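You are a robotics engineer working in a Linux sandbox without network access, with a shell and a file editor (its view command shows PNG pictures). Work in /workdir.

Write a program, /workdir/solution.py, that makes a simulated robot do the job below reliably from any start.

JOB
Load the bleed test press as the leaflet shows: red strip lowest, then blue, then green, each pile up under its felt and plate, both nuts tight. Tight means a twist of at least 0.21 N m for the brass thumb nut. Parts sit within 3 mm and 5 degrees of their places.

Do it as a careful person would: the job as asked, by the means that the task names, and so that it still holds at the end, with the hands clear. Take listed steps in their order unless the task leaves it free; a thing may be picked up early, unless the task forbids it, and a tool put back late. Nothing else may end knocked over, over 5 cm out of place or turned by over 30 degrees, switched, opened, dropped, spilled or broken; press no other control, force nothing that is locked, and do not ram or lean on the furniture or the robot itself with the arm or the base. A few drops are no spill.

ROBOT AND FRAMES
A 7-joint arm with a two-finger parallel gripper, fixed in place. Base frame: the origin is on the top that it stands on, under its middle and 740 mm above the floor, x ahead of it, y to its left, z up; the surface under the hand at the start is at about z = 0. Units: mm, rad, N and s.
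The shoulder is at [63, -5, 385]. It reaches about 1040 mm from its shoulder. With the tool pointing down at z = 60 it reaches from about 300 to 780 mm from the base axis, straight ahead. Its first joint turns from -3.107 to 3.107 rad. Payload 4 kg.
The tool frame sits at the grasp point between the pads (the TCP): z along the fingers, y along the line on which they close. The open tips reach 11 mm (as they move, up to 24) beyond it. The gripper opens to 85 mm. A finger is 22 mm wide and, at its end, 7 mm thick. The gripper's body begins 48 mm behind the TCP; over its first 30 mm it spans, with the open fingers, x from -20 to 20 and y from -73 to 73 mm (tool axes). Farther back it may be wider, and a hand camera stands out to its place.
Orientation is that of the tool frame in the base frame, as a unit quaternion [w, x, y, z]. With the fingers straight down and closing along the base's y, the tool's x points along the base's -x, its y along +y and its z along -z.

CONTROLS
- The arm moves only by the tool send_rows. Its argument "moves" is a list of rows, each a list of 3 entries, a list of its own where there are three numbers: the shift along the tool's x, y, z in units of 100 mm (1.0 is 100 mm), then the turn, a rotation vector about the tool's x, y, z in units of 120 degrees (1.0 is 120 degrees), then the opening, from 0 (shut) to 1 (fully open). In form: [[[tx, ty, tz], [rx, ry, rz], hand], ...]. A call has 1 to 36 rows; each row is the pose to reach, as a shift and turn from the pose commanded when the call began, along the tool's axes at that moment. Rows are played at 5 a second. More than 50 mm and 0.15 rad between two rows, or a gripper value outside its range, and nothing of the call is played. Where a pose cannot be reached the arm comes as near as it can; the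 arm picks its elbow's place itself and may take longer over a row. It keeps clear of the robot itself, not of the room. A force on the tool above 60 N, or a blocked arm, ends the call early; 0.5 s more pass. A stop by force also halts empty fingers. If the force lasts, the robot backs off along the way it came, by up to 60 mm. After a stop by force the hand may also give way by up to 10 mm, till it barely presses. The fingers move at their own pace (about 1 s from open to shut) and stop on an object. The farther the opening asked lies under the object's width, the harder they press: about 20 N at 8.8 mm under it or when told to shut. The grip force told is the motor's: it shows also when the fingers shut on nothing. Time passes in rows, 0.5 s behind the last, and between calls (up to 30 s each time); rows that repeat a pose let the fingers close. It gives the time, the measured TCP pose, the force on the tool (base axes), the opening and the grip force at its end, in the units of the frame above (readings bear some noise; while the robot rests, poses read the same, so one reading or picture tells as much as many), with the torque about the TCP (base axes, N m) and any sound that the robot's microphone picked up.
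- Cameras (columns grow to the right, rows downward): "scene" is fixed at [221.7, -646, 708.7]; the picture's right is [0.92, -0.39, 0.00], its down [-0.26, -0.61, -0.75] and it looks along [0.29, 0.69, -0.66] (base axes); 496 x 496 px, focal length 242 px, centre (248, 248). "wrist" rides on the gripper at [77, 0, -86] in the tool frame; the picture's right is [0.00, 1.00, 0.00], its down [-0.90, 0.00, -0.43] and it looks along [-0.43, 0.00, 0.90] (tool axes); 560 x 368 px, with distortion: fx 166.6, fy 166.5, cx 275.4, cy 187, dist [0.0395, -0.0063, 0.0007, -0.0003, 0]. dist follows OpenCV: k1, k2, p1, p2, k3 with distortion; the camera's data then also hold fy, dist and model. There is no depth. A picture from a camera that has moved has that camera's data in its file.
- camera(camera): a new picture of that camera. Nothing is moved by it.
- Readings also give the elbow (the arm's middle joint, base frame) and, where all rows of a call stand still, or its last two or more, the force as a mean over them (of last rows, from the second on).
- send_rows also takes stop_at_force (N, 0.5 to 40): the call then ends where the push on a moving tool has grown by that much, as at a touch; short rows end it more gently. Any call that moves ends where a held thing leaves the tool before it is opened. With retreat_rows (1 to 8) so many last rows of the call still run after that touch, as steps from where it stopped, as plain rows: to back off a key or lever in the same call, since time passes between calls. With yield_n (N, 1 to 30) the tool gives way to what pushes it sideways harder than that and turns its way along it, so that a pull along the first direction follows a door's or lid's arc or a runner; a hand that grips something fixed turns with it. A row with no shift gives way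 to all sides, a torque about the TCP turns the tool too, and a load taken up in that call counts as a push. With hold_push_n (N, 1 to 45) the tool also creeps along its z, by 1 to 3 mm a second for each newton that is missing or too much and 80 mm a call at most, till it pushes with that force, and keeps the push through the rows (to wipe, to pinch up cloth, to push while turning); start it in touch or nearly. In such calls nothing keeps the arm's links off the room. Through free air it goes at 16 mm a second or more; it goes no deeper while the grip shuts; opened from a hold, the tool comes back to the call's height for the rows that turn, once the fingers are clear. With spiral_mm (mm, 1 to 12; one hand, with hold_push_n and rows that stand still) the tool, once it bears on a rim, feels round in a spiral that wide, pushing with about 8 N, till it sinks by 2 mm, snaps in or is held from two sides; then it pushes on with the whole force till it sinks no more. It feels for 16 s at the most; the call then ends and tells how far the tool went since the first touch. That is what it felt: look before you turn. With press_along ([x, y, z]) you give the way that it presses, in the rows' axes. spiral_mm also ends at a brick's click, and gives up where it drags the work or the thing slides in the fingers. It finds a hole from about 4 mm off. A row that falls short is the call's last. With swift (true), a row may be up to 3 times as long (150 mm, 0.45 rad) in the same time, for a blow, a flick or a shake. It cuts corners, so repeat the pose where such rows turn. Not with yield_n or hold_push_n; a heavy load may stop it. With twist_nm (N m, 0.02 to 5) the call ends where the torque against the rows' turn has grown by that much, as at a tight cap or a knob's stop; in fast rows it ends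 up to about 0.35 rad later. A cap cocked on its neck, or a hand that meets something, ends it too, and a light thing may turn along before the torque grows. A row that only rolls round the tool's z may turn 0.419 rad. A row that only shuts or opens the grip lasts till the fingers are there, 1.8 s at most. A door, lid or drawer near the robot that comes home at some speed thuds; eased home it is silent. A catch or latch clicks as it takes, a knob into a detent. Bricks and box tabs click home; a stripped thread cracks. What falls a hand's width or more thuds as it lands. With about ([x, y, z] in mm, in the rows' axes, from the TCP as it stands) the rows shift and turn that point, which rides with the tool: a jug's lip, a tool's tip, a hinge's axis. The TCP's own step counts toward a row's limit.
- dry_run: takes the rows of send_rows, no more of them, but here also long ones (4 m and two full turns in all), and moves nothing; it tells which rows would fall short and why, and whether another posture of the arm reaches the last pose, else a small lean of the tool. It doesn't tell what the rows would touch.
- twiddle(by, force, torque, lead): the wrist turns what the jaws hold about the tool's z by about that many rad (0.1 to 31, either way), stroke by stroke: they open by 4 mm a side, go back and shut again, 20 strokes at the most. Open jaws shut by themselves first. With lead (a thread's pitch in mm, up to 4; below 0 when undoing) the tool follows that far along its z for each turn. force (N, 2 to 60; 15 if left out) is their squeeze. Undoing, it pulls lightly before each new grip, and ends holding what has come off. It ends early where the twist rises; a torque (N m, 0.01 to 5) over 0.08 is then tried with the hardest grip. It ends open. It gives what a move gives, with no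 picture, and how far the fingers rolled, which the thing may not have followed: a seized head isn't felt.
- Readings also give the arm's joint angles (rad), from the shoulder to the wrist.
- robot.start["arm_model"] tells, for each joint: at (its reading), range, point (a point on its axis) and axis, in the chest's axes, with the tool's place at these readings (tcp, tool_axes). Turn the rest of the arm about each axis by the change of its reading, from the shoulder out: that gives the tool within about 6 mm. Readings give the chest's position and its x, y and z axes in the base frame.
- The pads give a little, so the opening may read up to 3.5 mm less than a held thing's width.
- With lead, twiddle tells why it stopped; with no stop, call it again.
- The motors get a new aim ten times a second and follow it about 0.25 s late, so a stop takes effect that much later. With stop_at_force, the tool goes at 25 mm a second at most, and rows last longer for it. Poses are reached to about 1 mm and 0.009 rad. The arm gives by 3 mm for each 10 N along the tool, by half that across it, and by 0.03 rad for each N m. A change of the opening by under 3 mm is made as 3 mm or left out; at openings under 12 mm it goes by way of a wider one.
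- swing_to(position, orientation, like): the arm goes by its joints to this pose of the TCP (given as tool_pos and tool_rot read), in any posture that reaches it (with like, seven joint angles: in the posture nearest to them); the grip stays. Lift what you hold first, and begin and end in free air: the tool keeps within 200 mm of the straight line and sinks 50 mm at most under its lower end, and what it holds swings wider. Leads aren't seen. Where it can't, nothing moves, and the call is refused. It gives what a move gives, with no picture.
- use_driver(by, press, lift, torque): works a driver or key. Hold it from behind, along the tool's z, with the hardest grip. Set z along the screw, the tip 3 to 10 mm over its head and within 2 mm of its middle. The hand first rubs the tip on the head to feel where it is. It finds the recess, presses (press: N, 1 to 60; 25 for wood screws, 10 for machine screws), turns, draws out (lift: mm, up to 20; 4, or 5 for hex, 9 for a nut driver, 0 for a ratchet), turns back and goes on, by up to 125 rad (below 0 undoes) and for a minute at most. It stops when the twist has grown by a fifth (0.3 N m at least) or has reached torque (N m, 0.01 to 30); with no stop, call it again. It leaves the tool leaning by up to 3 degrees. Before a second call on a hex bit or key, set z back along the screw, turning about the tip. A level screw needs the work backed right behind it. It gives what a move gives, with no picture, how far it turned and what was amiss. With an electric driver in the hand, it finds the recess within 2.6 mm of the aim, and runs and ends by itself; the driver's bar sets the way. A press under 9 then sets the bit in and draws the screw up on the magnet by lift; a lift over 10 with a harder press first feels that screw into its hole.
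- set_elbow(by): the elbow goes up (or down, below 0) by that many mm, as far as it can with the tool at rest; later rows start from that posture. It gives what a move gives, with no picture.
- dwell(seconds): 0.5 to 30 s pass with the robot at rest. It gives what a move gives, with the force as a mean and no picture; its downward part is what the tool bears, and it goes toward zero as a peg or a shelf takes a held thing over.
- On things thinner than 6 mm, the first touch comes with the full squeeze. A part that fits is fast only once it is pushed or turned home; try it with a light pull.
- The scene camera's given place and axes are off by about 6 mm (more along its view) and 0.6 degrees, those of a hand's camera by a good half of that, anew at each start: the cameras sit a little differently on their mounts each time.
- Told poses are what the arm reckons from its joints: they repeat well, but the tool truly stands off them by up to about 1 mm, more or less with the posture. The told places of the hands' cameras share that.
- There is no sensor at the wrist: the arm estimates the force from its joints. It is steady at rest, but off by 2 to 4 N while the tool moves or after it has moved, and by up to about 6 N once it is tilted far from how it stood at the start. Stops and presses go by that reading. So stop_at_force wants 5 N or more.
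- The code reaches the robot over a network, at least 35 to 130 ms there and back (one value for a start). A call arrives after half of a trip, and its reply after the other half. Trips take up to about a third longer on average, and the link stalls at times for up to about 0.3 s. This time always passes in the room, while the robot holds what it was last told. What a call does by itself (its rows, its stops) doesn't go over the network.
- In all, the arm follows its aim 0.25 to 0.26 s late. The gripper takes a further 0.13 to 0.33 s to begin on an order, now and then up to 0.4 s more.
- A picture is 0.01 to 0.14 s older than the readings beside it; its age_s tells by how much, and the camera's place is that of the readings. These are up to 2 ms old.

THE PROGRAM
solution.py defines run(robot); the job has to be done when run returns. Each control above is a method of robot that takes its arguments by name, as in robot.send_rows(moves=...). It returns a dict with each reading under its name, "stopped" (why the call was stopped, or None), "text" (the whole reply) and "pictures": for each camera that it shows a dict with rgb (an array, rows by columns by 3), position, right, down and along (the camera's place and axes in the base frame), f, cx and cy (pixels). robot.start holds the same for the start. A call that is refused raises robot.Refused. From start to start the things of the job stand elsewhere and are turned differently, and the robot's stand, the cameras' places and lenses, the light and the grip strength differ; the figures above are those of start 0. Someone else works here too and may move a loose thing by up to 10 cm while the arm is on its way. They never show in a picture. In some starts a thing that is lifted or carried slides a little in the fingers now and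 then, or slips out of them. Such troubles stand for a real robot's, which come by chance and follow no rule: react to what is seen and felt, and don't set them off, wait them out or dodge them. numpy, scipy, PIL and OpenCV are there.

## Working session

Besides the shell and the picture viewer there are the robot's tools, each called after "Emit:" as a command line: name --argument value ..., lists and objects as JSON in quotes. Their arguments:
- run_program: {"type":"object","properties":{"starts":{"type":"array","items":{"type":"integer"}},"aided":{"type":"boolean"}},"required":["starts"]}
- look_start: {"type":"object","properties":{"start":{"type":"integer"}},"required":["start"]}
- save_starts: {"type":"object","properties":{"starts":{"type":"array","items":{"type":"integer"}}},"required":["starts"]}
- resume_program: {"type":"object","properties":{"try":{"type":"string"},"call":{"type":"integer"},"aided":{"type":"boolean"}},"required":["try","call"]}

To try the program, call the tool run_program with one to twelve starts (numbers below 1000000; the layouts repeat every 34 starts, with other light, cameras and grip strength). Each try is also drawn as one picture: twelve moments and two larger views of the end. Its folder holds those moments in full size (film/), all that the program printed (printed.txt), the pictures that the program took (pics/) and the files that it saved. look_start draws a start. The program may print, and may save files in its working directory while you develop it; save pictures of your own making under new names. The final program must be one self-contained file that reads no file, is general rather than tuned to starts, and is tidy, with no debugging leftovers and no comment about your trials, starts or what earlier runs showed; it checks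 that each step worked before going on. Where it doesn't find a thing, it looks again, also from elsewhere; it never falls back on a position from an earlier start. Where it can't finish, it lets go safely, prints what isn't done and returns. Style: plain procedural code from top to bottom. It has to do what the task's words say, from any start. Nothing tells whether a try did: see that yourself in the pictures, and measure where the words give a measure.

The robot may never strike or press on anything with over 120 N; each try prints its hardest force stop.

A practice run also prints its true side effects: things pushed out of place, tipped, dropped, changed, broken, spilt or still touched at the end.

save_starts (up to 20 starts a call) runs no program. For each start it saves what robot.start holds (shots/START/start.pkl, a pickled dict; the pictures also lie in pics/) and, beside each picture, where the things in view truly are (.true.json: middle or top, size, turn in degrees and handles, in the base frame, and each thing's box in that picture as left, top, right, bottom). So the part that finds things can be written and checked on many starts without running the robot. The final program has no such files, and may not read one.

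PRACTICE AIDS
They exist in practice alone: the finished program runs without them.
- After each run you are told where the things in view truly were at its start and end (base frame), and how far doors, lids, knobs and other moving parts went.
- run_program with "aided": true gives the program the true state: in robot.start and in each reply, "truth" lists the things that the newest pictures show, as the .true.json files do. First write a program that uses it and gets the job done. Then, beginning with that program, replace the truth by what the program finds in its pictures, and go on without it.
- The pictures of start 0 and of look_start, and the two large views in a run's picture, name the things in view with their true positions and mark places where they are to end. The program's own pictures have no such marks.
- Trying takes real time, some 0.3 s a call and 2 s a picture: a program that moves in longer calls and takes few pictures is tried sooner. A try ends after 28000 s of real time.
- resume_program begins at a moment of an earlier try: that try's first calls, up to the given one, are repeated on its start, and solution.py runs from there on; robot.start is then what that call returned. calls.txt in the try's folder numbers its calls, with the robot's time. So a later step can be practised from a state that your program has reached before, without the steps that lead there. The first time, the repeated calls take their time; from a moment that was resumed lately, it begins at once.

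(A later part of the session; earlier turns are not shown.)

Emit:
run_program --starts '[1,2,3,4,5,6,7,8,9,10,12,18]' --aided true

```text
start 1: the program ran to its end; ended at 0 s after 1 calls; force stops 0; side effects: none; picture: runs/017_start1/film.png
truly, at the start (base frame, mm): red carpet strip middle [555.0, 307.0, 23.0], turned -6.0 degrees; white felt pad middle [670.0, 217.0, 19.0], turned -6.0 degrees; clear press plate middle [169.0, 204.0, 20.0], turned 0.0 degrees; blue carpet strip middle [563.0, 385.0, 23.0], turned -6.0 degrees; white felt pad middle [678.0, 294.0, 19.0], turned -6.0 degrees; clear press plate middle [168.0, 294.0, 20.0], turned 0.0 degrees; green carpet strip middle [547.0, 230.0, 23.0], turned -6.0 degrees; white felt pad middle [686.0, 372.0, 19.0], turned -6.0 degrees; clear press plate middle [168.0, 384.0, 20.0], turned 0.0 degrees; blue pressure bar middle [342.0, 367.0, 13.0], turned -17.0 degrees; brass thumb nut middle [483.0, -11.0, 8.0], turned -37.0 degrees; brass thumb nut middle [288.0, 101.0, 8.0], turned -80.0 degrees; leaflet middle [411.0, 548.0, 133.0], turned -3.0 degrees; plate board middle [168.0, 294.0, 9.0], turned 0.0 degrees; bleed test press middle [380.0, 250.0, 55.0], turned 0.0 degrees
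truly, at the end (base frame, mm): red carpet strip middle [555.0, 307.0, 23.0], turned -6.0 degrees; white felt pad middle [670.0, 217.0, 19.0], turned -6.0 degrees; clear press plate middle [169.0, 204.0, 20.0], turned 0.0 degrees; blue carpet strip middle [563.0, 385.0, 23.0], turned -6.0 degrees; white felt pad middle [678.0, 294.0, 19.0], turned -6.0 degrees; clear press plate middle [168.0, 294.0, 20.0], turned 0.0 degrees; green carpet strip middle [547.0, 230.0, 23.0], turned -6.0 degrees; white felt pad middle [686.0, 372.0, 19.0], turned -6.0 degrees; clear press plate middle [168.0, 384.0, 20.0], turned 0.0 degrees; blue pressure bar middle [342.0, 367.0, 13.0], turned -17.0 degrees; brass thumb nut middle [483.0, -11.0, 8.0], turned -37.0 degrees; brass thumb nut middle [288.0, 101.0, 8.0], turned -80.0 degrees; leaflet middle [411.0, 548.0, 133.0], turned -3.0 degrees; plate board middle [168.0, 294.0, 9.0], turned 0.0 degrees; bleed test press middle [380.0, 250.0, 55.0], turned 0.0 degrees
Not done: red strip, felt, plate, blue strip, felt, plate, green strip, felt, plate, bar, tightening the nuts. Reason: 1.0023529411764707 is not a number from 0 to 1.

start 2: the program ran to its end; ended at 890 s after 503 calls; force stops 0; side effects: none; picture: runs/017_start2/film.png
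truly, at the start (base frame, mm): red carpet strip middle [631.0, 215.0, 23.0], turned -25.0 degrees; white felt pad middle [711.0, 93.0, 19.0], turned -25.0 degrees; clear press plate middle [176.0, 155.0, 20.0], turned -3.0 degrees; blue carpet strip middle [663.0, 286.0, 23.0], turned -25.0 degrees; white felt pad middle [743.0, 163.0, 19.0], turned -25.0 degrees; clear press plate middle [181.0, 245.0, 20.0], turned -3.0 degrees; green carpet strip middle [598.0, 144.0, 23.0], turned -25.0 degrees; white felt pad middle [776.0, 234.0, 19.0], turned -25.0 degrees; clear press plate middle [186.0, 335.0, 20.0], turned -3.0 degrees; blue pressure bar middle [423.0, 386.0, 13.0], turned 169.0 degrees; brass thumb nut middle [301.0, 238.0, 8.0], turned 87.0 degrees; brass thumb nut middle [346.0, 127.0, 8.0], turned 167.0 degrees; leaflet middle [347.0, 555.0, 133.0], turned 5.0 degrees; plate board middle [181.0, 245.0, 9.0], turned -3.0 degrees
truly, at the end (base frame, mm): red carpet strip middle [430.0, 250.0, 23.0], turned 0.0 degrees; white felt pad middle [431.0, 250.0, 31.0], turned 0.0 degrees; clear press plate middle [430.0, 249.0, 75.0], turned 0.0 degrees; blue carpet strip middle [431.0, 249.0, 43.0], turned 0.0 degrees; white felt pad middle [431.0, 250.0, 51.0], turned 0.0 degrees; clear press plate middle [429.0, 250.0, 55.0], turned 0.0 degrees; green carpet strip middle [429.0, 250.0, 63.0], turned 0.0 degrees; clear press plate middle [430.0, 250.0, 35.0], turned 0.0 degrees; blue pressure bar middle [429.0, 249.0, 91.0], turned 180.0 degrees; brass thumb nut middle [372.0, 250.0, 96.0], turned 74.0 degrees; brass thumb nut middle [488.0, 250.0, 96.0], turned 91.0 degrees; bleed test press middle [430.0, 250.0, 55.0], turned 0.0 degrees; specimen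 board middle [687.0, 189.0, 9.0], turned -25.0 degrees; leaflet middle [347.0, 555.0, 133.0], turned 5.0 degrees; plate board middle [181.0, 245.0, 9.0], turned -3.0 degrees
.05 err[0.4 -0.7 z0.1 y0.0] tilt 0
 790.6 NUT (58.0, 1.2, 0.04) {'twist_nm': 0.26} 1.20 False [ 0.1  1.  -0.8  1.7  0.8  0.9  0.8] (488.2 249.3 118.8 y113.3 t0.3)
 801.3 NUT (58.0, 1.2, 0.04) {'twist_nm': 0.26} 1.19 False [ 0.   1.1 -0.9  1.7  1.   1.   0.7] (489.1 249.1 118.4 y113.0 t0.2)
 816.8 NUT (58.0, 1.2, 0.04) {'twist_nm': 0.26} 1.20 False [-0.1  1.2 -1.1  1.7  1.1  1.1  0.6] (487.9 248.7 118.6 y113.0 t0.2)
 828.9 NUT (58.0, 1.2, 0.04) {'twist_nm': 0.26} 1.20 False [-0.1  1.2 -1.2  1.6  1.2  1.2  0.5] (488.0 249.8 119.1 y113.1 t0.3)
 834.5   STOP stopped in row 13: the torque grew by the amount asked; the commanded  (488.4 249.9 119.1 y85.2 t0.4) F [0.2, 2.8, 1.2] T -0.26 op 27.9 
 836.5 NUT (58.0, 1.2, 0.04) {'twist_nm': 0.26} 0.49 True [-0.1  1.3 -1.3  1.7  1.3  1.3  0.5] (488.3 249.8 119.2 y113.5 t0.4)
 840.0   STOP stopped in row 4: the torque grew by the amount asked; the commanded p (488.4 249.8 119.6 y107.2 t0.4) F [0.6, 0.5, 2.7] T -0.21 op 27.9 
 842.3 NUT (58.0, 1.2, 0.04) {'twist_nm': 0.26} 0.11 True [-0.1  1.2 -1.2  1.6  1.2  1.2  0.5] (488.2 248.8 118.5 y113.3 t0.3)
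 850.8   fit check_press press v 62 (429.6 249.5 -0.1 y-0.1 t0.0) share 0.50 e 0.29 err[-0.4 -0.5 z-0.1 y-0.1] tilt 0
 858.5   STOP stopped in row 3: the torque grew by the amount asked; the commanded p (372.8 249.5 119.1 y119.5 t0.0) F [-0.5, 2.1, 2.5] T -0.33 op 26.8 
 860.1 NUT (-58.0, 1.2, 0.04) {'twist_nm': 0.26} 0.03 True [ 0.4  0.7 -0.4  2.   0.5  0.5  1. ] (372.6 249.7 119.1 y122.0 t0.1)
 863.0   STOP stopped in row 3: the torque grew by the amount asked; the commanded p (372.7 249.6 119.0 y119.3 t0.2) F [0.2, 1.9, 0.5] T -0.28 op 27.2 
 864.5 NUT (-58.0, 1.2, 0.04) {'twist_nm': 0.26} 0.04 True [ 0.4  0.7 -0.4  2.   0.5  0.5  1. ] (372.6 249.9 119.1 y122.2 t0.1)
 871.4   fit check_press press v 63 (430.4 249.5 0.1 y0.1 t0.0) share 1.00 e 0.05 err[0.4 -0.5 z0.1 y0.1] tilt 0
 880.8   STOP stopped in row 3: the torque grew by the amount asked; the commanded p (488.4 249.9 119.5 y111.0 t0.2) F [0.7, 0.3, 1.6] T -0.26 op 27.6 
 882.4 NUT (58.0, 1.2, 0.04) {'twist_nm': 0.26} 0.04 True [ 0.2  0.9 -0.5  1.7  0.6  0.8  1. ] (488.3 249.9 119.5 y113.4 t0.1)
 886.3   STOP stopped in row 6: the torque grew by the amount asked; the commanded p (488.4 249.9 119.4 y103.4 t0.1) F [0.2, -1.3, 2.2] T -0.21 op 27.2 
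 887.9 NUT (58.0, 1.2, 0.04) {'twist_nm': 0.26} 0.17 True [ 0.2  0.9 -0.5  1.7  0.6  0.8  1. ] (488.1 250.3 119.5 y113.4 t0.1)
The press is loaded and both nuts are tight.

start 3: the program ran to its end; ended at 0 s after 1 calls; force stops 0; side effects: none; picture: runs/017_start3/film.png
truly, at the start (base frame, mm): red carpet strip middle [626.0, 109.0, 23.0], turned 3.0 degrees; white felt pad middle [754.0, 38.0, 19.0], turned 3.0 degrees; clear press plate middle [201.0, 20.0, 20.0], turned 5.0 degrees; blue carpet strip middle [622.0, 187.0, 23.0], turned 3.0 degrees; white felt pad middle [750.0, 115.0, 19.0], turned 3.0 degrees; clear press plate middle [194.0, 110.0, 20.0], turned 5.0 degrees; green carpet strip middle [630.0, 31.0, 23.0], turned 3.0 degrees; white felt pad middle [746.0, 193.0, 19.0], turned 3.0 degrees; clear press plate middle [187.0, 200.0, 20.0], turned 5.0 degrees; blue pressure bar middle [424.0, 274.0, 13.0], turned -147.0 degrees; brass thumb nut middle [323.0, 15.0, 8.0], turned -2.0 degrees; brass thumb nut middle [393.0, 56.0, 8.0], turned 7.0 degrees; leaflet middle [443.0, 455.0, 133.0], turned -1.0 degrees; bleed test press middle [430.0, 150.0, 55.0], turned 0.0 degrees; plate board middle [194.0, 110.0, 9.0], turned 5.0 degrees
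truly, at the end (base frame, mm): red carpet strip middle [626.0, 109.0, 23.0], turned 3.0 degrees; white felt pad middle [754.0, 38.0, 19.0], turned 3.0 degrees; clear press plate middle [201.0, 20.0, 20.0], turned 5.0 degrees; blue carpet strip middle [622.0, 187.0, 23.0], turned 3.0 degrees; white felt pad middle [750.0, 115.0, 19.0], turned 3.0 degrees; clear press plate middle [194.0, 110.0, 20.0], turned 5.0 degrees; green carpet strip middle [630.0, 31.0, 23.0], turned 3.0 degrees; white felt pad middle [746.0, 193.0, 19.0], turned 3.0 degrees; clear press plate middle [187.0, 200.0, 20.0], turned 5.0 degrees; blue pressure bar middle [424.0, 274.0, 13.0], turned -147.0 degrees; brass thumb nut middle [323.0, 15.0, 8.0], turned -2.0 degrees; brass thumb nut middle [393.0, 56.0, 8.0], turned 7.0 degrees; leaflet middle [443.0, 455.0, 133.0], turned -1.0 degrees; bleed test press middle [430.0, 150.0, 55.0], turned 0.0 degrees; plate board middle [194.0, 110.0, 9.0], turned 5.0 degrees
Not done: red strip, felt, plate, blue strip, felt, plate, green strip, felt, plate, bar, tightening the nuts. Reason: 1.0011764705882353 is not a number from 0 to 1.

start 4: the program ran to its end; ended at 0 s after 1 calls; force stops 0; side effects: none; picture: runs/017_start4/film.png
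truly, at the start (base frame, mm): red carpet strip middle [220.0, 623.0, 23.0], turned 102.0 degrees; white felt pad middle [270.0, 761.0, 19.0], turned 102.0 degrees; clear press plate middle [328.0, 169.0, 20.0], turned 67.0 degrees; blue carpet strip middle [144.0, 607.0, 23.0], turned 102.0 degrees; white felt pad middle [194.0, 745.0, 19.0], turned 102.0 degrees; clear press plate middle [245.0, 203.0, 20.0], turned 67.0 degrees; green carpet strip middle [296.0, 640.0, 23.0], turned 102.0 degrees; white felt pad middle [118.0, 728.0, 19.0], turned 102.0 degrees; clear press plate middle [162.0, 238.0, 20.0], turned 67.0 degrees; blue pressure bar middle [34.0, 596.0, 13.0], turned -95.0 degrees; brass thumb nut middle [118.0, 367.0, 8.0], turned 177.0 degrees; brass thumb nut middle [104.0, 496.0, 8.0], turned -83.0 degrees; bleed test press middle [200.0, 430.0, 55.0], turned 90.0 degrees; plate board middle [245.0, 203.0, 9.0], turned 67.0 degrees
truly, at the end (base frame, mm): red carpet strip middle [220.0, 623.0, 23.0], turned 102.0 degrees; white felt pad middle [270.0, 761.0, 19.0], turned 102.0 degrees; clear press plate middle [328.0, 169.0, 20.0], turned 67.0 degrees; blue carpet strip middle [144.0, 607.0, 23.0], turned 102.0 degrees; white felt pad middle [194.0, 745.0, 19.0], turned 102.0 degrees; clear press plate middle [245.0, 203.0, 20.0], turned 67.0 degrees; green carpet strip middle [296.0, 640.0, 23.0], turned 102.0 degrees; white felt pad middle [118.0, 728.0, 19.0], turned 102.0 degrees; clear press plate middle [162.0, 238.0, 20.0], turned 67.0 degrees; blue pressure bar middle [34.0, 596.0, 13.0], turned -95.0 degrees; brass thumb nut middle [118.0, 367.0, 8.0], turned 177.0 degrees; brass thumb nut middle [104.0, 496.0, 8.0], turned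 -83.0 degrees; bleed test press middle [200.0, 430.0, 55.0], turned 90.0 degrees; plate board middle [245.0, 203.0, 9.0], turned 67.0 degrees
Not done: red strip, felt, plate, blue strip, felt, plate, green strip, felt, plate, bar, tightening the nuts. Reason: 1.0035294117647058 is not a number from 0 to 1.

start 5: the program ran to its end; ended at 0 s after 1 calls; force stops 0; side effects: none; picture: runs/017_start5/film.png
truly, at the start (base frame, mm): red carpet strip middle [550.0, 311.0, 23.0], turned 50.0 degrees; white felt pad middle [689.0, 356.0, 19.0], turned 50.0 degrees; clear press plate middle [323.0, -19.0, 20.0], turned 43.0 degrees; blue carpet strip middle [490.0, 361.0, 23.0], turned 50.0 degrees; white felt pad middle [629.0, 406.0, 19.0], turned 50.0 degrees; clear press plate middle [261.0, 46.0, 20.0], turned 43.0 degrees; green carpet strip middle [610.0, 261.0, 23.0], turned 50.0 degrees; white felt pad middle [569.0, 456.0, 19.0], turned 50.0 degrees; clear press plate middle [200.0, 112.0, 20.0], turned 43.0 degrees; blue pressure bar middle [690.0, 80.0, 13.0], turned -34.0 degrees; brass thumb nut middle [415.0, -51.0, 8.0], turned 148.0 degrees; brass thumb nut middle [501.0, 9.0, 8.0], turned -18.0 degrees; leaflet middle [263.0, 432.0, 133.0], turned 45.0 degrees; bleed test press middle [445.0, 163.0, 55.0], turned 45.0 degrees; specimen board middle [590.0, 359.0, 9.0], turned 50.0 degrees
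truly, at the end (base frame, mm): red carpet strip middle [550.0, 311.0, 23.0], turned 50.0 degrees; white felt pad middle [689.0, 356.0, 19.0], turned 50.0 degrees; clear press plate middle [323.0, -19.0, 20.0], turned 43.0 degrees; blue carpet strip middle [490.0, 361.0, 23.0], turned 50.0 degrees; white felt pad middle [629.0, 406.0, 19.0], turned 50.0 degrees; clear press plate middle [261.0, 46.0, 20.0], turned 43.0 degrees; green carpet strip middle [610.0, 261.0, 23.0], turned 50.0 degrees; white felt pad middle [569.0, 456.0, 19.0], turned 50.0 degrees; clear press plate middle [200.0, 112.0, 20.0], turned 43.0 degrees; blue pressure bar middle [690.0, 80.0, 13.0], turned -34.0 degrees; brass thumb nut middle [415.0, -51.0, 8.0], turned 148.0 degrees; brass thumb nut middle [501.0, 9.0, 8.0], turned -18.0 degrees; leaflet middle [263.0, 432.0, 133.0], turned 45.0 degrees; bleed test press middle [445.0, 163.0, 55.0], turned 45.0 degrees; specimen board middle [590.0, 359.0, 9.0], turned 50.0 degrees
Not done: red strip, felt, plate, blue strip, felt, plate, green strip, felt, plate, bar, tightening the nuts. Reason: 1.0011764705882353 is not a number from 0 to 1.

start 6: the program ran to its end; ended at 376 s after 186 calls; force stops 0; side effects: none; picture: runs/017_start6/film.png
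truly, at the start (base frame, mm): red carpet strip middle [638.0, -65.0, 23.0], turned -9.0 degrees; white felt pad middle [748.0, -162.0, 19.0], turned -9.0 degrees; clear press plate middle [185.0, -235.0, 20.0], turned -6.0 degrees; blue carpet strip middle [650.0, 12.0, 23.0], turned -9.0 degrees; white felt pad middle [760.0, -85.0, 19.0], turned -9.0 degrees; clear press plate middle [195.0, -146.0, 20.0], turned -6.0 degrees; green carpet strip middle [626.0, -142.0, 23.0], turned -9.0 degrees; white felt pad middle [773.0, -7.0, 19.0], turned -9.0 degrees; clear press plate middle [204.0, -57.0, 20.0], turned -6.0 degrees; blue pressure bar middle [394.0, 25.0, 13.0], turned -14.0 degrees; brass thumb nut middle [578.0, -348.0, 8.0], turned 74.0 degrees; brass thumb nut middle [422.0, -340.0, 8.0], turned -156.0 degrees; leaflet middle [464.0, 199.0, 133.0], turned -6.0 degrees; bleed test press middle [430.0, -100.0, 55.0], turned 0.0 degrees
truly, at the end (base frame, mm): red carpet strip middle [431.0, -105.0, 24.0], turned -2.0 degrees; white felt pad middle [434.0, -101.0, 39.0], turned -1.0 degrees; clear press plate middle [185.0, -235.0, 20.0], turned -6.0 degrees; blue carpet strip middle [650.0, 12.0, 23.0], turned -9.0 degrees; white felt pad middle [435.0, -106.0, 35.0], turned -1.0 degrees; clear press plate middle [195.0, -146.0, 20.0], turned -6.0 degrees; green carpet strip middle [626.0, -142.0, 23.0], turned -9.0 degrees; clear press plate middle [204.0, -57.0, 20.0], turned -6.0 degrees; blue pressure bar middle [394.0, 25.0, 13.0], turned -14.0 degrees; brass thumb nut middle [578.0, -348.0, 8.0], turned 74.0 degrees; brass thumb nut middle [422.0, -340.0, 8.0], turned -156.0 degrees; bleed test press middle [430.0, -100.0, 55.0], turned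 0.0 degrees; leaflet middle [464.0, 199.0, 133.0], turned -6.0 degrees; plate board middle [195.0, -146.0, 9.0], turned -6.0 degrees; specimen board middle [699.0, -75.0, 9.0], turned -9.0 degrees
t 1
 261.5   hold change [-0.7 -0.3  0.  -0.   0.  -1. ] nominal err[0.4 -1.0 z-1.0 y0.0] tilt 1 op 40.0
 261.5   fit check_press press v 36 (432.7 -101.9 0.2 y-3.1 t0.0) share 0.12 e 0.48 err[2.8 -1.8 z0.2 y-3.1] tilt 0
 267.5   fit measure_hold felt v 37 (432.2 -100.2 43.1 y-4.2 t0.1) share 0.68 e 0.58 err[0.3 -1.2 z-0.9 y-2.2] tilt 1
 267.5   hold change [-0.3  0.7 -0.   0.  -0.1 -1.4] nominal err[0.5 -1.9 z-0.9 y-0.8] tilt 1 op 40.0
 269.3   STOP stopped in row 4: the force on the tool changed by as much as was aske (432.8 -100.6 60.8 y-1.0 t0.5) F [0.9, 0.4, 1.7] T -0.13 op 40.0 
 273.8   STOP stopped in row 4: the force on the tool changed by as much as was aske (434.7 -103.1 60.4 y-0.6 t0.5) F [0.7, 1.6, 5.0] T -0.13 op 40.0 
 277.6 PUT felt True
 277.6   fit check_press press v 38 (431.5 -100.6 -0.2 y-3.1 t0.0) share 1.00 e 0.10 err[1.6 -0.5 z-0.2 y-3.1] tilt 0
 277.6   fit lies_right felt v 38 (430.2 -102.3 29.0 y-4.0 t0.0) share 0.67 e 0.49 err[-5.1 4.4 z-0.0 y-3.0] tilt 0
 277.6 PLAN felt cost 11 lean -0 side 0 at (430.2 -102.3 29.0 y-4.0 t0.0)
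 281.9   spot felt 0.29(433,-83)
 281.9   fit locate felt v 39 (432.1 -82.7 29.0 y-2.9 t0.0) share 0.38 e 0.78 err[-2.8 18.2 z-8.0 y-1.9] tilt 0
 281.9 PICK felt False op 55.9 grip 0.0
 323.0   spot bar 0.76(401,26) 0.39(675,2) 0.12(339,-5) 0.10(441,-35)
 323.0   spot blue strip 0.59(656,-2) 0.48(382,27) 0.21(460,5) 0.05(690,27)
 323.0   spot felt 0.23(410,-26) 0.21(110,-144) 0.21(704,61) 0.19(424,63) 0.19(554,-88) 0.18(-3,-152)
 323.0   spot green strip 0.64(624,-152) 0.05(658,-122) 0.04(610,-112) 0.00(112,-56)
 323.0   spot nut 0.68(411,-337) 0.59(565,-353) 0.03(457,-525) 0.02(459,-489) 0.02(355,-507)
 323.0   spot plate 0.54(181,-221) 0.54(209,-45) 0.52(195,-133) 0.07(217,-277) 0.06(131,-265) 0.06(173,10)
 323.0 PICK felt False op 84.8 grip 0.0
 375.9   spot bar 0.76(401,26) 0.38(675,2) 0.12(339,-5) 0.10(441,-35)
 375.9   spot blue strip 0.60(656,-2) 0.48(382,27) 0.21(460,5) 0.05(690,27)
 375.9   spot felt 0.22(410,-26) 0.22(110,-144) 0.21(704,61) 0.19(424,63) 0.19(-1,-152) 0.19(552,-100)
 375.9   spot green strip 0.64(624,-152) 0.05(658,-122) 0.04(610,-112) 0.00(112,245)
 375.9   spot nut 0.69(411,-337) 0.59(565,-353) 0.03(459,-527) 0.02(465,-487) 0.02(373,-503)
 375.9   spot plate 0.55(181,-221) 0.53(209,-45) 0.52(197,-133) 0.07(217,-277) 0.06(131,-265) 0.06(173,10)
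Not done: felt, plate, blue strip, felt, plate, green strip, felt, plate, bar, tightening the nuts. Reason: a felt could not be put in.

start 7: the program ran to its end; ended at 110 s after 36 calls; force stops 0; side effects: none; picture: runs/017_start7/film.png
truly, at the start (base frame, mm): red carpet strip middle [642.0, 143.0, 23.0], turned 16.0 degrees; white felt pad middle [782.0, 102.0, 19.0], turned 16.0 degrees; clear press plate middle [206.0, 140.0, 20.0], turned 12.0 degrees; blue carpet strip middle [620.0, 218.0, 23.0], turned 16.0 degrees; white felt pad middle [761.0, 177.0, 19.0], turned 16.0 degrees; clear press plate middle [187.0, 228.0, 20.0], turned 12.0 degrees; green carpet strip middle [663.0, 68.0, 23.0], turned 16.0 degrees; white felt pad middle [740.0, 252.0, 19.0], turned 16.0 degrees; clear press plate middle [168.0, 316.0, 20.0], turned 12.0 degrees; blue pressure bar middle [447.0, 340.0, 13.0], turned 16.0 degrees; brass thumb nut middle [469.0, 65.0, 8.0], turned -96.0 degrees; brass thumb nut middle [350.0, 24.0, 8.0], turned 170.0 degrees; bleed test press middle [430.0, 200.0, 55.0], turned 0.0 degrees; specimen board middle [701.0, 160.0, 9.0], turned 16.0 degrees
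truly, at the end (base frame, mm): red carpet strip middle [642.0, 143.0, 23.0], turned 16.0 degrees; white felt pad middle [782.0, 102.0, 19.0], turned 16.0 degrees; clear press plate middle [206.0, 140.0, 20.0], turned 12.0 degrees; blue carpet strip middle [620.0, 218.0, 23.0], turned 16.0 degrees; white felt pad middle [761.0, 177.0, 19.0], turned 16.0 degrees; clear press plate middle [187.0, 228.0, 20.0], turned 12.0 degrees; green carpet strip middle [663.0, 68.0, 23.0], turned 16.0 degrees; white felt pad middle [740.0, 252.0, 19.0], turned 16.0 degrees; clear press plate middle [168.0, 316.0, 20.0], turned 12.0 degrees; blue pressure bar middle [447.0, 340.0, 13.0], turned 16.0 degrees; brass thumb nut middle [469.0, 65.0, 8.0], turned -96.0 degrees; brass thumb nut middle [350.0, 24.0, 8.0], turned 170.0 degrees; bleed test press middle [430.0, 200.0, 55.0], turned 0.0 degrees; plate board middle [187.0, 228.0, 9.0], turned 12.0 degrees; specimen board middle [701.0, 160.0, 9.0], turned 16.0 degrees; leaflet middle [470.0, 510.0, 133.0], turned 2.0 degrees
   0.0   spot green strip 0.74(654,65)
   0.0   spot plate 0.82(165,318)
  24.4   spot press 0.56(431,202) 0.23(209,134)
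  24.4   fit find_press press v 3 (434.0 204.3 0.0 y-0.6 t0.0) share 0.27 e 1.04 err[4.0 4.3 z0.0 y-0.6] tilt 0
  24.4   fit find_press press v 3 (207.8 132.5 0.0 y15.3 t0.0) share 0.17 e 1.21 err[-232.1 -6.3 z0.0 y15.3] tilt 0
  24.4   spot green strip 0.50(657,64)
  24.4   spot plate 0.54(204,143)
  50.2   spot press 0.57(427,204) 0.27(199,152)
  50.2   fit find_press press v 8 (430.3 202.6 0.0 y-0.4 t0.0) share 0.30 e 0.89 err[0.2 2.6 z0.0 y-0.4] tilt 0
  50.2   fit find_press press v 8 (194.7 152.7 0.0 y9.1 t0.0) share 0.21 e 1.11 err[-239.8 -9.4 z0.0 y9.1] tilt 0
  50.2   spot green strip 0.47(659,67)
  50.2   spot plate 0.51(168,318)
  78.6   spot press 0.54(431,203) 0.23(209,133)
  78.6   fit find_press press v 13 (434.3 204.2 0.0 y-0.7 t0.0) share 0.27 e 1.05 err[4.3 4.2 z0.0 y-0.7] tilt 0
  78.6   fit find_press press v 13 (208.9 130.5 0.0 y12.0 t0.0) share 0.25 e 1.14 err[-230.7 -22.0 z0.0 y12.0] tilt 0
  78.6   spot green strip 0.46(659,67)
  78.6   spot plate 0.50(188,230)
 108.3   spot press 0.55(426,203) 0.25(204,133)
 108.3   fit find_press press v 18 (429.0 201.3 0.0 y-0.5 t0.0) share 0.28 e 1.03 err[-1.1 1.3 z0.0 y-0.5] tilt 0
 108.3   fit find_press press v 18 (206.4 137.4 0.0 y11.3 t0.0) share 0.25 e 1.14 err[-231.5 -17.6 z0.0 y11.3] tilt 0
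Not done: red strip, felt, plate, blue strip, felt, plate, green strip, felt, plate, bar, tightening the nuts. Reason: the press was not found.

start 8: the program ran to its end; ended at 104 s after 36 calls; force stops 0; side effects: none; picture: runs/017_start8/film.png
truly, at the start (base frame, mm): red carpet strip middle [306.0, 340.0, 23.0], turned -154.0 degrees; white felt pad middle [160.0, 357.0, 19.0], turned -154.0 degrees; clear press plate middle [778.0, 425.0, 20.0], turned 160.0 degrees; blue carpet strip middle [340.0, 270.0, 23.0], turned -154.0 degrees; white felt pad middle [194.0, 286.0, 19.0], turned -154.0 degrees; clear press plate middle [747.0, 340.0, 20.0], turned 160.0 degrees; green carpet strip middle [272.0, 411.0, 23.0], turned -154.0 degrees; white felt pad middle [228.0, 216.0, 19.0], turned -154.0 degrees; clear press plate middle [715.0, 256.0, 20.0], turned 160.0 degrees; blue pressure bar middle [509.0, 106.0, 13.0], turned 153.0 degrees; brass thumb nut middle [573.0, 481.0, 8.0], turned -44.0 degrees; brass thumb nut middle [465.0, 413.0, 8.0], turned 176.0 degrees; specimen board middle [250.0, 313.0, 9.0], turned -154.0 degrees; bleed test press middle [520.0, 250.0, 55.0], turned 180.0 degrees
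truly, at the end (base frame, mm): red carpet strip middle [306.0, 340.0, 23.0], turned -154.0 degrees; white felt pad middle [160.0, 357.0, 19.0], turned -154.0 degrees; clear press plate middle [778.0, 425.0, 20.0], turned 160.0 degrees; blue carpet strip middle [340.0, 270.0, 23.0], turned -154.0 degrees; white felt pad middle [194.0, 286.0, 19.0], turned -154.0 degrees; clear press plate middle [747.0, 340.0, 20.0], turned 160.0 degrees; green carpet strip middle [272.0, 411.0, 23.0], turned -154.0 degrees; white felt pad middle [228.0, 216.0, 19.0], turned -154.0 degrees; clear press plate middle [715.0, 256.0, 20.0], turned 160.0 degrees; blue pressure bar middle [509.0, 106.0, 13.0], turned 153.0 degrees; brass thumb nut middle [573.0, 481.0, 8.0], turned -44.0 degrees; brass thumb nut middle [465.0, 413.0, 8.0], turned 176.0 degrees; bleed test press middle [520.0, 250.0, 55.0], turned 180.0 degrees; specimen board middle [250.0, 313.0, 9.0], turned -154.0 degrees; plate board middle [747.0, 340.0, 9.0], turned 160.0 degrees
   0.0   spot green strip 0.71(265,407)
   0.0   spot plate 0.72(720,252)
  23.0   spot press 0.48(521,249) 0.22(719,263)
  23.0   fit find_press press v 3 (524.0 249.9 0.0 y0.2 t0.0) share 0.26 e 1.10 err[4.0 -0.1 z0.0 y0.2] tilt 0
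  23.0   fit find_press press v 3 (716.0 262.4 0.0 y160.0 t0.0) share 0.25 e 1.13 err[-180.0 -78.6 z0.0 y-20.0] tilt 0
  23.0   spot green strip 0.53(275,411)
  23.0   spot plate 0.52(708,256)
  47.3   spot press 0.51(523,251) 0.21(719,263)
  47.3   fit find_press press v 8 (525.6 249.7 0.0 y0.1 t0.0) share 0.27 e 1.07 err[5.6 -0.3 z0.0 y0.1] tilt 0
  47.3   fit find_press press v 8 (716.7 262.2 0.0 y159.6 t0.0) share 0.28 e 1.12 err[-180.1 -80.1 z0.0 y-20.4] tilt 0
  47.3   spot green strip 0.52(275,411)
  47.3   spot plate 0.50(708,256)
  74.5   spot press 0.51(524,250) 0.21(718,262)
  74.5   fit find_press press v 13 (523.9 250.1 0.0 y0.4 t0.0) share 0.27 e 1.11 err[3.9 0.1 z0.0 y0.4] tilt 0
  74.5   fit find_press press v 13 (716.9 262.1 0.0 y159.6 t0.0) share 0.26 e 1.13 err[-180.3 -80.1 z0.0 y-20.4] tilt 0
  74.5   spot green strip 0.51(274,410)
  74.5   spot plate 0.50(707,257)
 103.3   spot press 0.50(524,251) 0.21(720,263)
 103.3   fit find_press press v 18 (524.0 249.9 0.0 y0.2 t0.0) share 0.28 e 1.10 err[4.0 -0.1 z0.0 y0.2] tilt 0
 103.3   fit find_press press v 18 (716.6 262.4 0.0 y159.8 t0.0) share 0.25 e 1.12 err[-180.3 -79.4 z0.0 y-20.2] tilt 0
Not done: red strip, felt, plate, blue strip, felt, plate, green strip, felt, plate, bar, tightening the nuts. Reason: the press was not found.

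start 9: the program ran to its end; ended at 1108 s after 653 calls; force stops 0; side effects: none; picture: runs/017_start9/film.png
truly, at the start (base frame, mm): red carpet strip middle [641.0, 176.0, 23.0], turned 8.0 degrees; white felt pad middle [775.0, 116.0, 19.0], turned 8.0 degrees; clear press plate middle [207.0, 40.0, 20.0], turned -7.0 degrees; blue carpet strip middle [630.0, 253.0, 23.0], turned 8.0 degrees; white felt pad middle [764.0, 193.0, 19.0], turned 8.0 degrees; clear press plate middle [219.0, 129.0, 20.0], turned -7.0 degrees; green carpet strip middle [652.0, 98.0, 23.0], turned 8.0 degrees; white felt pad middle [753.0, 270.0, 19.0], turned 8.0 degrees; clear press plate middle [230.0, 218.0, 20.0], turned -7.0 degrees; blue pressure bar middle [405.0, 264.0, 13.0], turned 2.0 degrees; brass thumb nut middle [610.0, -93.0, 8.0], turned -30.0 degrees; brass thumb nut middle [440.0, 26.0, 8.0], turned -108.0 degrees; leaflet middle [489.0, 425.0, 133.0], turned -1.0 degrees; plate board middle [219.0, 129.0, 9.0], turned -7.0 degrees; bleed test press middle [430.0, 150.0, 55.0], turned 0.0 degrees
truly, at the end (base frame, mm): red carpet strip middle [429.0, 149.0, 24.0], turned -1.0 degrees; clear press plate middle [430.0, 151.0, 75.0], turned 0.0 degrees; blue carpet strip middle [429.0, 149.0, 43.0], turned 0.0 degrees; white felt pad middle [429.0, 149.0, 51.0], turned -1.0 degrees; clear press plate middle [431.0, 150.0, 55.0], turned 0.0 degrees; green carpet strip middle [431.0, 150.0, 63.0], turned 0.0 degrees; clear press plate middle [430.0, 150.0, 35.0], turned -1.0 degrees; blue pressure bar middle [430.0, 151.0, 91.0], turned 0.0 degrees; brass thumb nut middle [372.0, 150.0, 96.0], turned 73.0 degrees; brass thumb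 nut middle [488.0, 151.0, 95.0], turned -167.0 degrees; bleed test press middle [430.0, 150.0, 55.0], turned 0.0 degrees; leaflet middle [489.0, 425.0, 133.0], turned -1.0 degrees; specimen board middle [703.0, 184.0, 9.0], turned 8.0 degrees; plate board middle [219.0, 129.0, 9.0], turned -7.0 degrees
2 y102.5 t0.3)
1002.5 NUT (58.0, 1.2, 0.04) {'twist_nm': 0.26} 1.20 False [ 0.1  0.8 -0.4  1.8  0.5  0.6  1. ] (488.8 151.9 118.3 y102.3 t0.4)
1015.9 NUT (58.0, 1.2, 0.04) {'twist_nm': 0.26} 1.19 False [ 0.1  0.8 -0.4  1.8  0.5  0.6  1. ] (490.0 152.3 119.2 y102.3 t0.2)
1019.3   STOP stopped in row 4: the torque grew by the amount asked; the commanded p (488.1 152.2 119.3 y95.8 t0.3) F [-0.5, -1.6, -0.3] T 0.26 op 27.5 
1022.4 NUT (58.0, 1.2, 0.04) {'twist_nm': 0.26} 0.12 True [ 0.1  0.8 -0.4  1.8  0.5  0.6  1. ] (489.6 152.1 119.3 y102.7 t0.3)
1025.2   STOP stopped in row 3: the torque grew by the amount asked; the commanded p (488.3 151.7 119.3 y100.1 t0.5) F [0.8, -1.9, -1.2] T 0.1 op 27.2 
1027.4 NUT (58.0, 1.2, 0.04) {'twist_nm': 0.26} 0.04 True [ 0.1  0.8 -0.4  1.8  0.5  0.6  1. ] (489.3 152.3 119.3 y102.9 t0.5)
1034.6   fit check_press press v 79 (430.8 152.4 -0.1 y0.4 t0.0) share 0.50 e 0.21 err[0.8 2.4 z-0.1 y0.4] tilt 0
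1039.3   STOP stopped in row 10: the force on the tool changed by as much as was ask (374.0 152.0 125.8 y109.0 t0.1) F [-0.5, -0.7, 1.9] T 0.26 op 40.5 
1057.2 NUT (-58.0, 1.2, 0.04) {'twist_nm': 0.26} 1.20 False [ 0.2  0.7 -0.3  2.2  0.6  0.4  0.9] (373.3 151.5 118.3 y109.1 t0.3)
1063.4   STOP stopped in row 11: the torque grew by the amount asked; the commanded  (372.0 150.3 118.3 y86.6 t0.3) F [-1.7, 1.4, -0.1] T 0.2 op 28.1 
1065.9 NUT (-58.0, 1.2, 0.04) {'twist_nm': 0.26} 0.38 True [ 0.2  0.7 -0.3  2.2  0.6  0.4  0.9] (372.6 151.0 119.2 y108.7 t0.3)
1070.5   STOP stopped in row 6: the torque grew by the amount asked; the commanded p (372.1 151.0 119.4 y96.9 t0.2) F [0.2, -0.8, 0.3] T 0.21 op 27.5 
1073.5 NUT (-58.0, 1.2, 0.04) {'twist_nm': 0.26} 0.21 True [ 0.2  0.7 -0.3  2.2  0.6  0.4  0.9] (373.3 152.1 118.7 y108.8 t0.3)
1080.7   fit check_press press v 80 (431.0 151.6 0.1 y0.5 t0.0) share 1.00 e 0.07 err[1.0 1.6 z0.1 y0.5] tilt 0
1093.0   STOP stopped in row 7: the torque grew by the amount asked; the commanded p (488.2 152.3 120.0 y89.1 t0.4) F [0.5, -2.2, -0.3] T 0.23 op 27.2 
1095.5 NUT (58.0, 1.2, 0.04) {'twist_nm': 0.26} 0.24 True [ 0.1  0.8 -0.4  1.8  0.5  0.6  1. ] (489.1 151.6 118.7 y102.4 t0.2)
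1101.6   STOP stopped in row 9: the torque grew by the amount asked; the commanded p (488.4 152.6 118.1 y85.5 t0.3) F [-0.9, -1.2, 0.4] T -0.15 op 27.2 
1105.5 NUT (58.0, 1.2, 0.04) {'twist_nm': 0.26} 0.29 True [ 0.1  0.8 -0.4  1.8  0.5  0.6  1. ] (488.8 151.8 119.0 y102.5 t0.1)
The press is loaded and both nuts are tight.

start 10: the program ran to its end; ended at 0 s after 1 calls; force stops 0; side effects: none; picture: runs/017_start10/film.png
truly, at the start (base frame, mm): red carpet strip middle [589.0, 130.0, 23.0], turned 27.0 degrees; white felt pad middle [735.0, 118.0, 19.0], turned 27.0 degrees; clear press plate middle [173.0, 142.0, 20.0], turned -3.0 degrees; blue carpet strip middle [554.0, 200.0, 23.0], turned 27.0 degrees; white felt pad middle [700.0, 188.0, 19.0], turned 27.0 degrees; clear press plate middle [178.0, 232.0, 20.0], turned -3.0 degrees; green carpet strip middle [625.0, 61.0, 23.0], turned 27.0 degrees; white felt pad middle [664.0, 257.0, 19.0], turned 27.0 degrees; clear press plate middle [183.0, 322.0, 20.0], turned -3.0 degrees; blue pressure bar middle [346.0, 312.0, 13.0], turned -17.0 degrees; brass thumb nut middle [341.0, 102.0, 8.0], turned 107.0 degrees; brass thumb nut middle [245.0, 67.0, 8.0], turned -95.0 degrees; specimen board middle [644.0, 159.0, 9.0], turned 27.0 degrees; bleed test press middle [380.0, 200.0, 55.0], turned 0.0 degrees
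truly, at the end (base frame, mm): red carpet strip middle [589.0, 130.0, 23.0], turned 27.0 degrees; white felt pad middle [735.0, 118.0, 19.0], turned 27.0 degrees; clear press plate middle [173.0, 142.0, 20.0], turned -3.0 degrees; blue carpet strip middle [554.0, 200.0, 23.0], turned 27.0 degrees; white felt pad middle [700.0, 188.0, 19.0], turned 27.0 degrees; clear press plate middle [178.0, 232.0, 20.0], turned -3.0 degrees; green carpet strip middle [625.0, 61.0, 23.0], turned 27.0 degrees; white felt pad middle [664.0, 257.0, 19.0], turned 27.0 degrees; clear press plate middle [183.0, 322.0, 20.0], turned -3.0 degrees; blue pressure bar middle [346.0, 312.0, 13.0], turned -17.0 degrees; brass thumb nut middle [341.0, 102.0, 8.0], turned 107.0 degrees; brass thumb nut middle [245.0, 67.0, 8.0], turned -95.0 degrees; specimen board middle [644.0, 159.0, 9.0], turned 27.0 degrees; bleed test press middle [380.0, 200.0, 55.0], turned 0.0 degrees
Not done: red strip, felt, plate, blue strip, felt, plate, green strip, felt, plate, bar, tightening the nuts. Reason: 1.0035294117647058 is not a number from 0 to 1.

start 12: the program ran to its end; ended at 0 s after 1 calls; force stops 0; side effects: none; picture: runs/017_start12/film.png
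truly, at the start (base frame, mm): red carpet strip middle [46.0, -396.0, 23.0], turned 144.0 degrees; white felt pad middle [-9.0, -261.0, 19.0], turned 144.0 degrees; clear press plate middle [432.0, -615.0, 20.0], turned 152.0 degrees; blue carpet strip middle [0.0, -460.0, 23.0], turned 144.0 degrees; white felt pad middle [-54.0, -324.0, 19.0], turned 144.0 degrees; clear press plate middle [390.0, -695.0, 20.0], turned 152.0 degrees; green carpet strip middle [92.0, -333.0, 23.0], turned 144.0 degrees; white felt pad middle [-100.0, -387.0, 19.0], turned 144.0 degrees; clear press plate middle [348.0, -774.0, 20.0], turned 152.0 degrees; blue pressure bar middle [108.0, -646.0, 13.0], turned 143.0 degrees; brass thumb nut middle [239.0, -299.0, 8.0], turned -73.0 degrees; brass thumb nut middle [263.0, -417.0, 8.0], turned 68.0 degrees; bleed test press middle [191.0, -544.0, 55.0], turned 135.0 degrees; plate board middle [390.0, -695.0, 9.0], turned 152.0 degrees
truly, at the end (base frame, mm): red carpet strip middle [46.0, -396.0, 23.0], turned 144.0 degrees; white felt pad middle [-9.0, -261.0, 19.0], turned 144.0 degrees; clear press plate middle [432.0, -615.0, 20.0], turned 152.0 degrees; blue carpet strip middle [0.0, -460.0, 23.0], turned 144.0 degrees; white felt pad middle [-54.0, -324.0, 19.0], turned 144.0 degrees; clear press plate middle [390.0, -695.0, 20.0], turned 152.0 degrees; green carpet strip middle [92.0, -333.0, 23.0], turned 144.0 degrees; white felt pad middle [-100.0, -387.0, 19.0], turned 144.0 degrees; clear press plate middle [348.0, -774.0, 20.0], turned 152.0 degrees; blue pressure bar middle [108.0, -646.0, 13.0], turned 143.0 degrees; brass thumb nut middle [239.0, -299.0, 8.0], turned -73.0 degrees; brass thumb nut middle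 [263.0, -417.0, 8.0], turned 68.0 degrees; bleed test press middle [191.0, -544.0, 55.0], turned 135.0 degrees; plate board middle [390.0, -695.0, 9.0], turned 152.0 degrees
Not done: red strip, felt, plate, blue strip, felt, plate, green strip, felt, plate, bar, tightening the nuts. Reason: 1.0023529411764707 is not a number from 0 to 1.

start 18: the program ran to its end; ended at 709 s after 361 calls; force stops 0; side effects: none; picture: runs/017_start18/film.png
truly, at the start (base frame, mm): red carpet strip middle [575.0, 324.0, 23.0], turned 27.0 degrees; white felt pad middle [721.0, 310.0, 19.0], turned 27.0 degrees; clear press plate middle [383.0, -88.0, 20.0], turned 38.0 degrees; blue carpet strip middle [540.0, 394.0, 23.0], turned 27.0 degrees; white felt pad middle [685.0, 380.0, 19.0], turned 27.0 degrees; clear press plate middle [327.0, -18.0, 20.0], turned 38.0 degrees; green carpet strip middle [610.0, 254.0, 23.0], turned 27.0 degrees; white felt pad middle [650.0, 450.0, 19.0], turned 27.0 degrees; clear press plate middle [272.0, 53.0, 20.0], turned 38.0 degrees; blue pressure bar middle [362.0, 253.0, 13.0], turned -120.0 degrees; brass thumb nut middle [735.0, 193.0, 8.0], turned 134.0 degrees; brass thumb nut middle [565.0, -22.0, 8.0], turned -73.0 degrees; leaflet middle [278.0, 447.0, 133.0], turned 44.0 degrees
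truly, at the end (base frame, mm): clear press plate middle [446.0, 163.0, 35.0], turned 45.0 degrees; clear press plate middle [446.0, 163.0, 55.0], turned 45.0 degrees; green carpet strip middle [445.0, 162.0, 63.0], turned 46.0 degrees; white felt pad middle [443.0, 167.0, 70.0], turned 48.0 degrees; clear press plate middle [501.0, 122.0, 12.0], turned -135.0 degrees; blue pressure bar middle [362.0, 253.0, 13.0], turned -120.0 degrees; brass thumb nut middle [565.0, -22.0, 8.0], turned -73.0 degrees; bleed test press middle [445.0, 163.0, 55.0], turned 45.0 degrees; leaflet middle [278.0, 447.0, 133.0], turned 44.0 degrees; plate board middle [327.0, -18.0, 9.0], turned 38.0 degrees; specimen board middle [630.0, 352.0, 9.0], turned 27.0 degrees
TOP the held thing left the tool; the commanded pose is now the measured o (342.9 61.1 155.3 y39.1 t8.1) F [-1.7, 0.8, -0.8] T -0.2 op 46.0 
 416.1   SOUND thud
 416.1   TRAVEL False (519.0 94.2 147.5 y44.5 t8.0) want [0.3 0.8 0.  1.6 0.1 0.9 0.5] got [ 0.3  0.5 -0.   2.2  0.1  0.5  0.3]
 416.1 PUT plate False
 455.0   spot bar 0.89(364,255) 0.15(422,527) 0.13(298,233) 0.13(350,321)
 455.0   spot nut 0.72(736,193) 0.60(564,-20) 0.22(464,549) 0.12(438,539) 0.04(756,-68)
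 455.0   spot plate 0.51(314,75) 0.07(444,185) 0.05(462,131) 0.04(312,11)
 455.0 PLAN plate cost 13 lean -4 side 0 at (314.8 75.6 17.0 y36.0 t0.0)
 473.9   fit locate plate v 60 (318.4 76.3 17.0 y36.8 t0.0) share 0.53 e 0.65 err[4.1 -0.2 z1.5 y-0.2] tilt 13
 486.7 PICK plate True op 56.0 grip 22.2
 497.8   fit measure_hold plate v 61 (512.1 87.2 130.4 y44.6 t0.3) share 0.20 e 1.16 err[-10.4 -0.7 z1.9 y0.6] tilt 13
 497.8   hold change [ 0. -0.  0. -0.  0. -0.] nominal err[-3.5 -0.6 z1.9 y0.5] tilt 13 op 56.0
 497.8   fit check_press press v 61 (447.5 164.2 0.0 y44.9 t0.0) share 0.00 e 0.02 err[2.6 -0.9 z0.0 y-0.1] tilt 0
 500.1   STOP stopped in row 1: the held thing left the tool; the commanded pose is  (446.8 163.3 145.3 y44.3 t4.4) F [-1.7, 0.3, -1.9] T 0.2 op 46.4 
 511.0 PUT plate False
 549.7   spot bar 0.88(364,253) 0.16(422,527) 0.13(298,233) 0.13(350,321)
 549.7   spot nut 0.71(736,193) 0.59(564,-20) 0.22(464,549) 0.12(438,539) 0.04(718,-104)
 549.7   spot plate 0.60(502,123) 0.11(496,189) 0.09(426,121) 0.04(414,189)
 549.7 PLAN plate NONE
 549.7 PICK plate False op 85.2 grip 0.0
 603.2   spot bar 0.89(364,253) 0.15(422,527) 0.13(298,233) 0.13(432,279)
 603.2   spot nut 0.71(736,193) 0.59(564,-20) 0.22(464,549) 0.11(438,539) 0.04(754,-68)
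 603.2   spot plate 0.60(502,123) 0.12(496,189) 0.09(426,121) 0.04(310,29)
 603.2 PLAN plate NONE
 603.2 PICK plate False op 85.2 grip 0.1
 656.3   spot bar 0.89(364,253) 0.15(422,527) 0.13(298,233) 0.13(350,321)
 656.3   spot nut 0.71(736,191) 0.60(564,-20) 0.20(464,549) 0.13(438,539) 0.04(756,-68)
 656.3   spot plate 0.60(500,123) 0.10(494,189) 0.08(426,123) 0.04(308,33)
 656.3 PLAN plate NONE
 656.3 PICK plate False op 85.2 grip 0.0
 708.9   spot bar 0.89(364,253) 0.15(422,527) 0.13(298,233) 0.13(432,277)
 708.9   spot nut 0.72(736,191) 0.57(562,-20) 0.21(464,549) 0.14(438,539) 0.04(718,-106)
 708.9   spot plate 0.59(500,123) 0.10(494,189) 0.08(426,123) 0.04(278,57)
Not done: plate, bar, tightening the nuts. Reason: a plate could not be put in.
```

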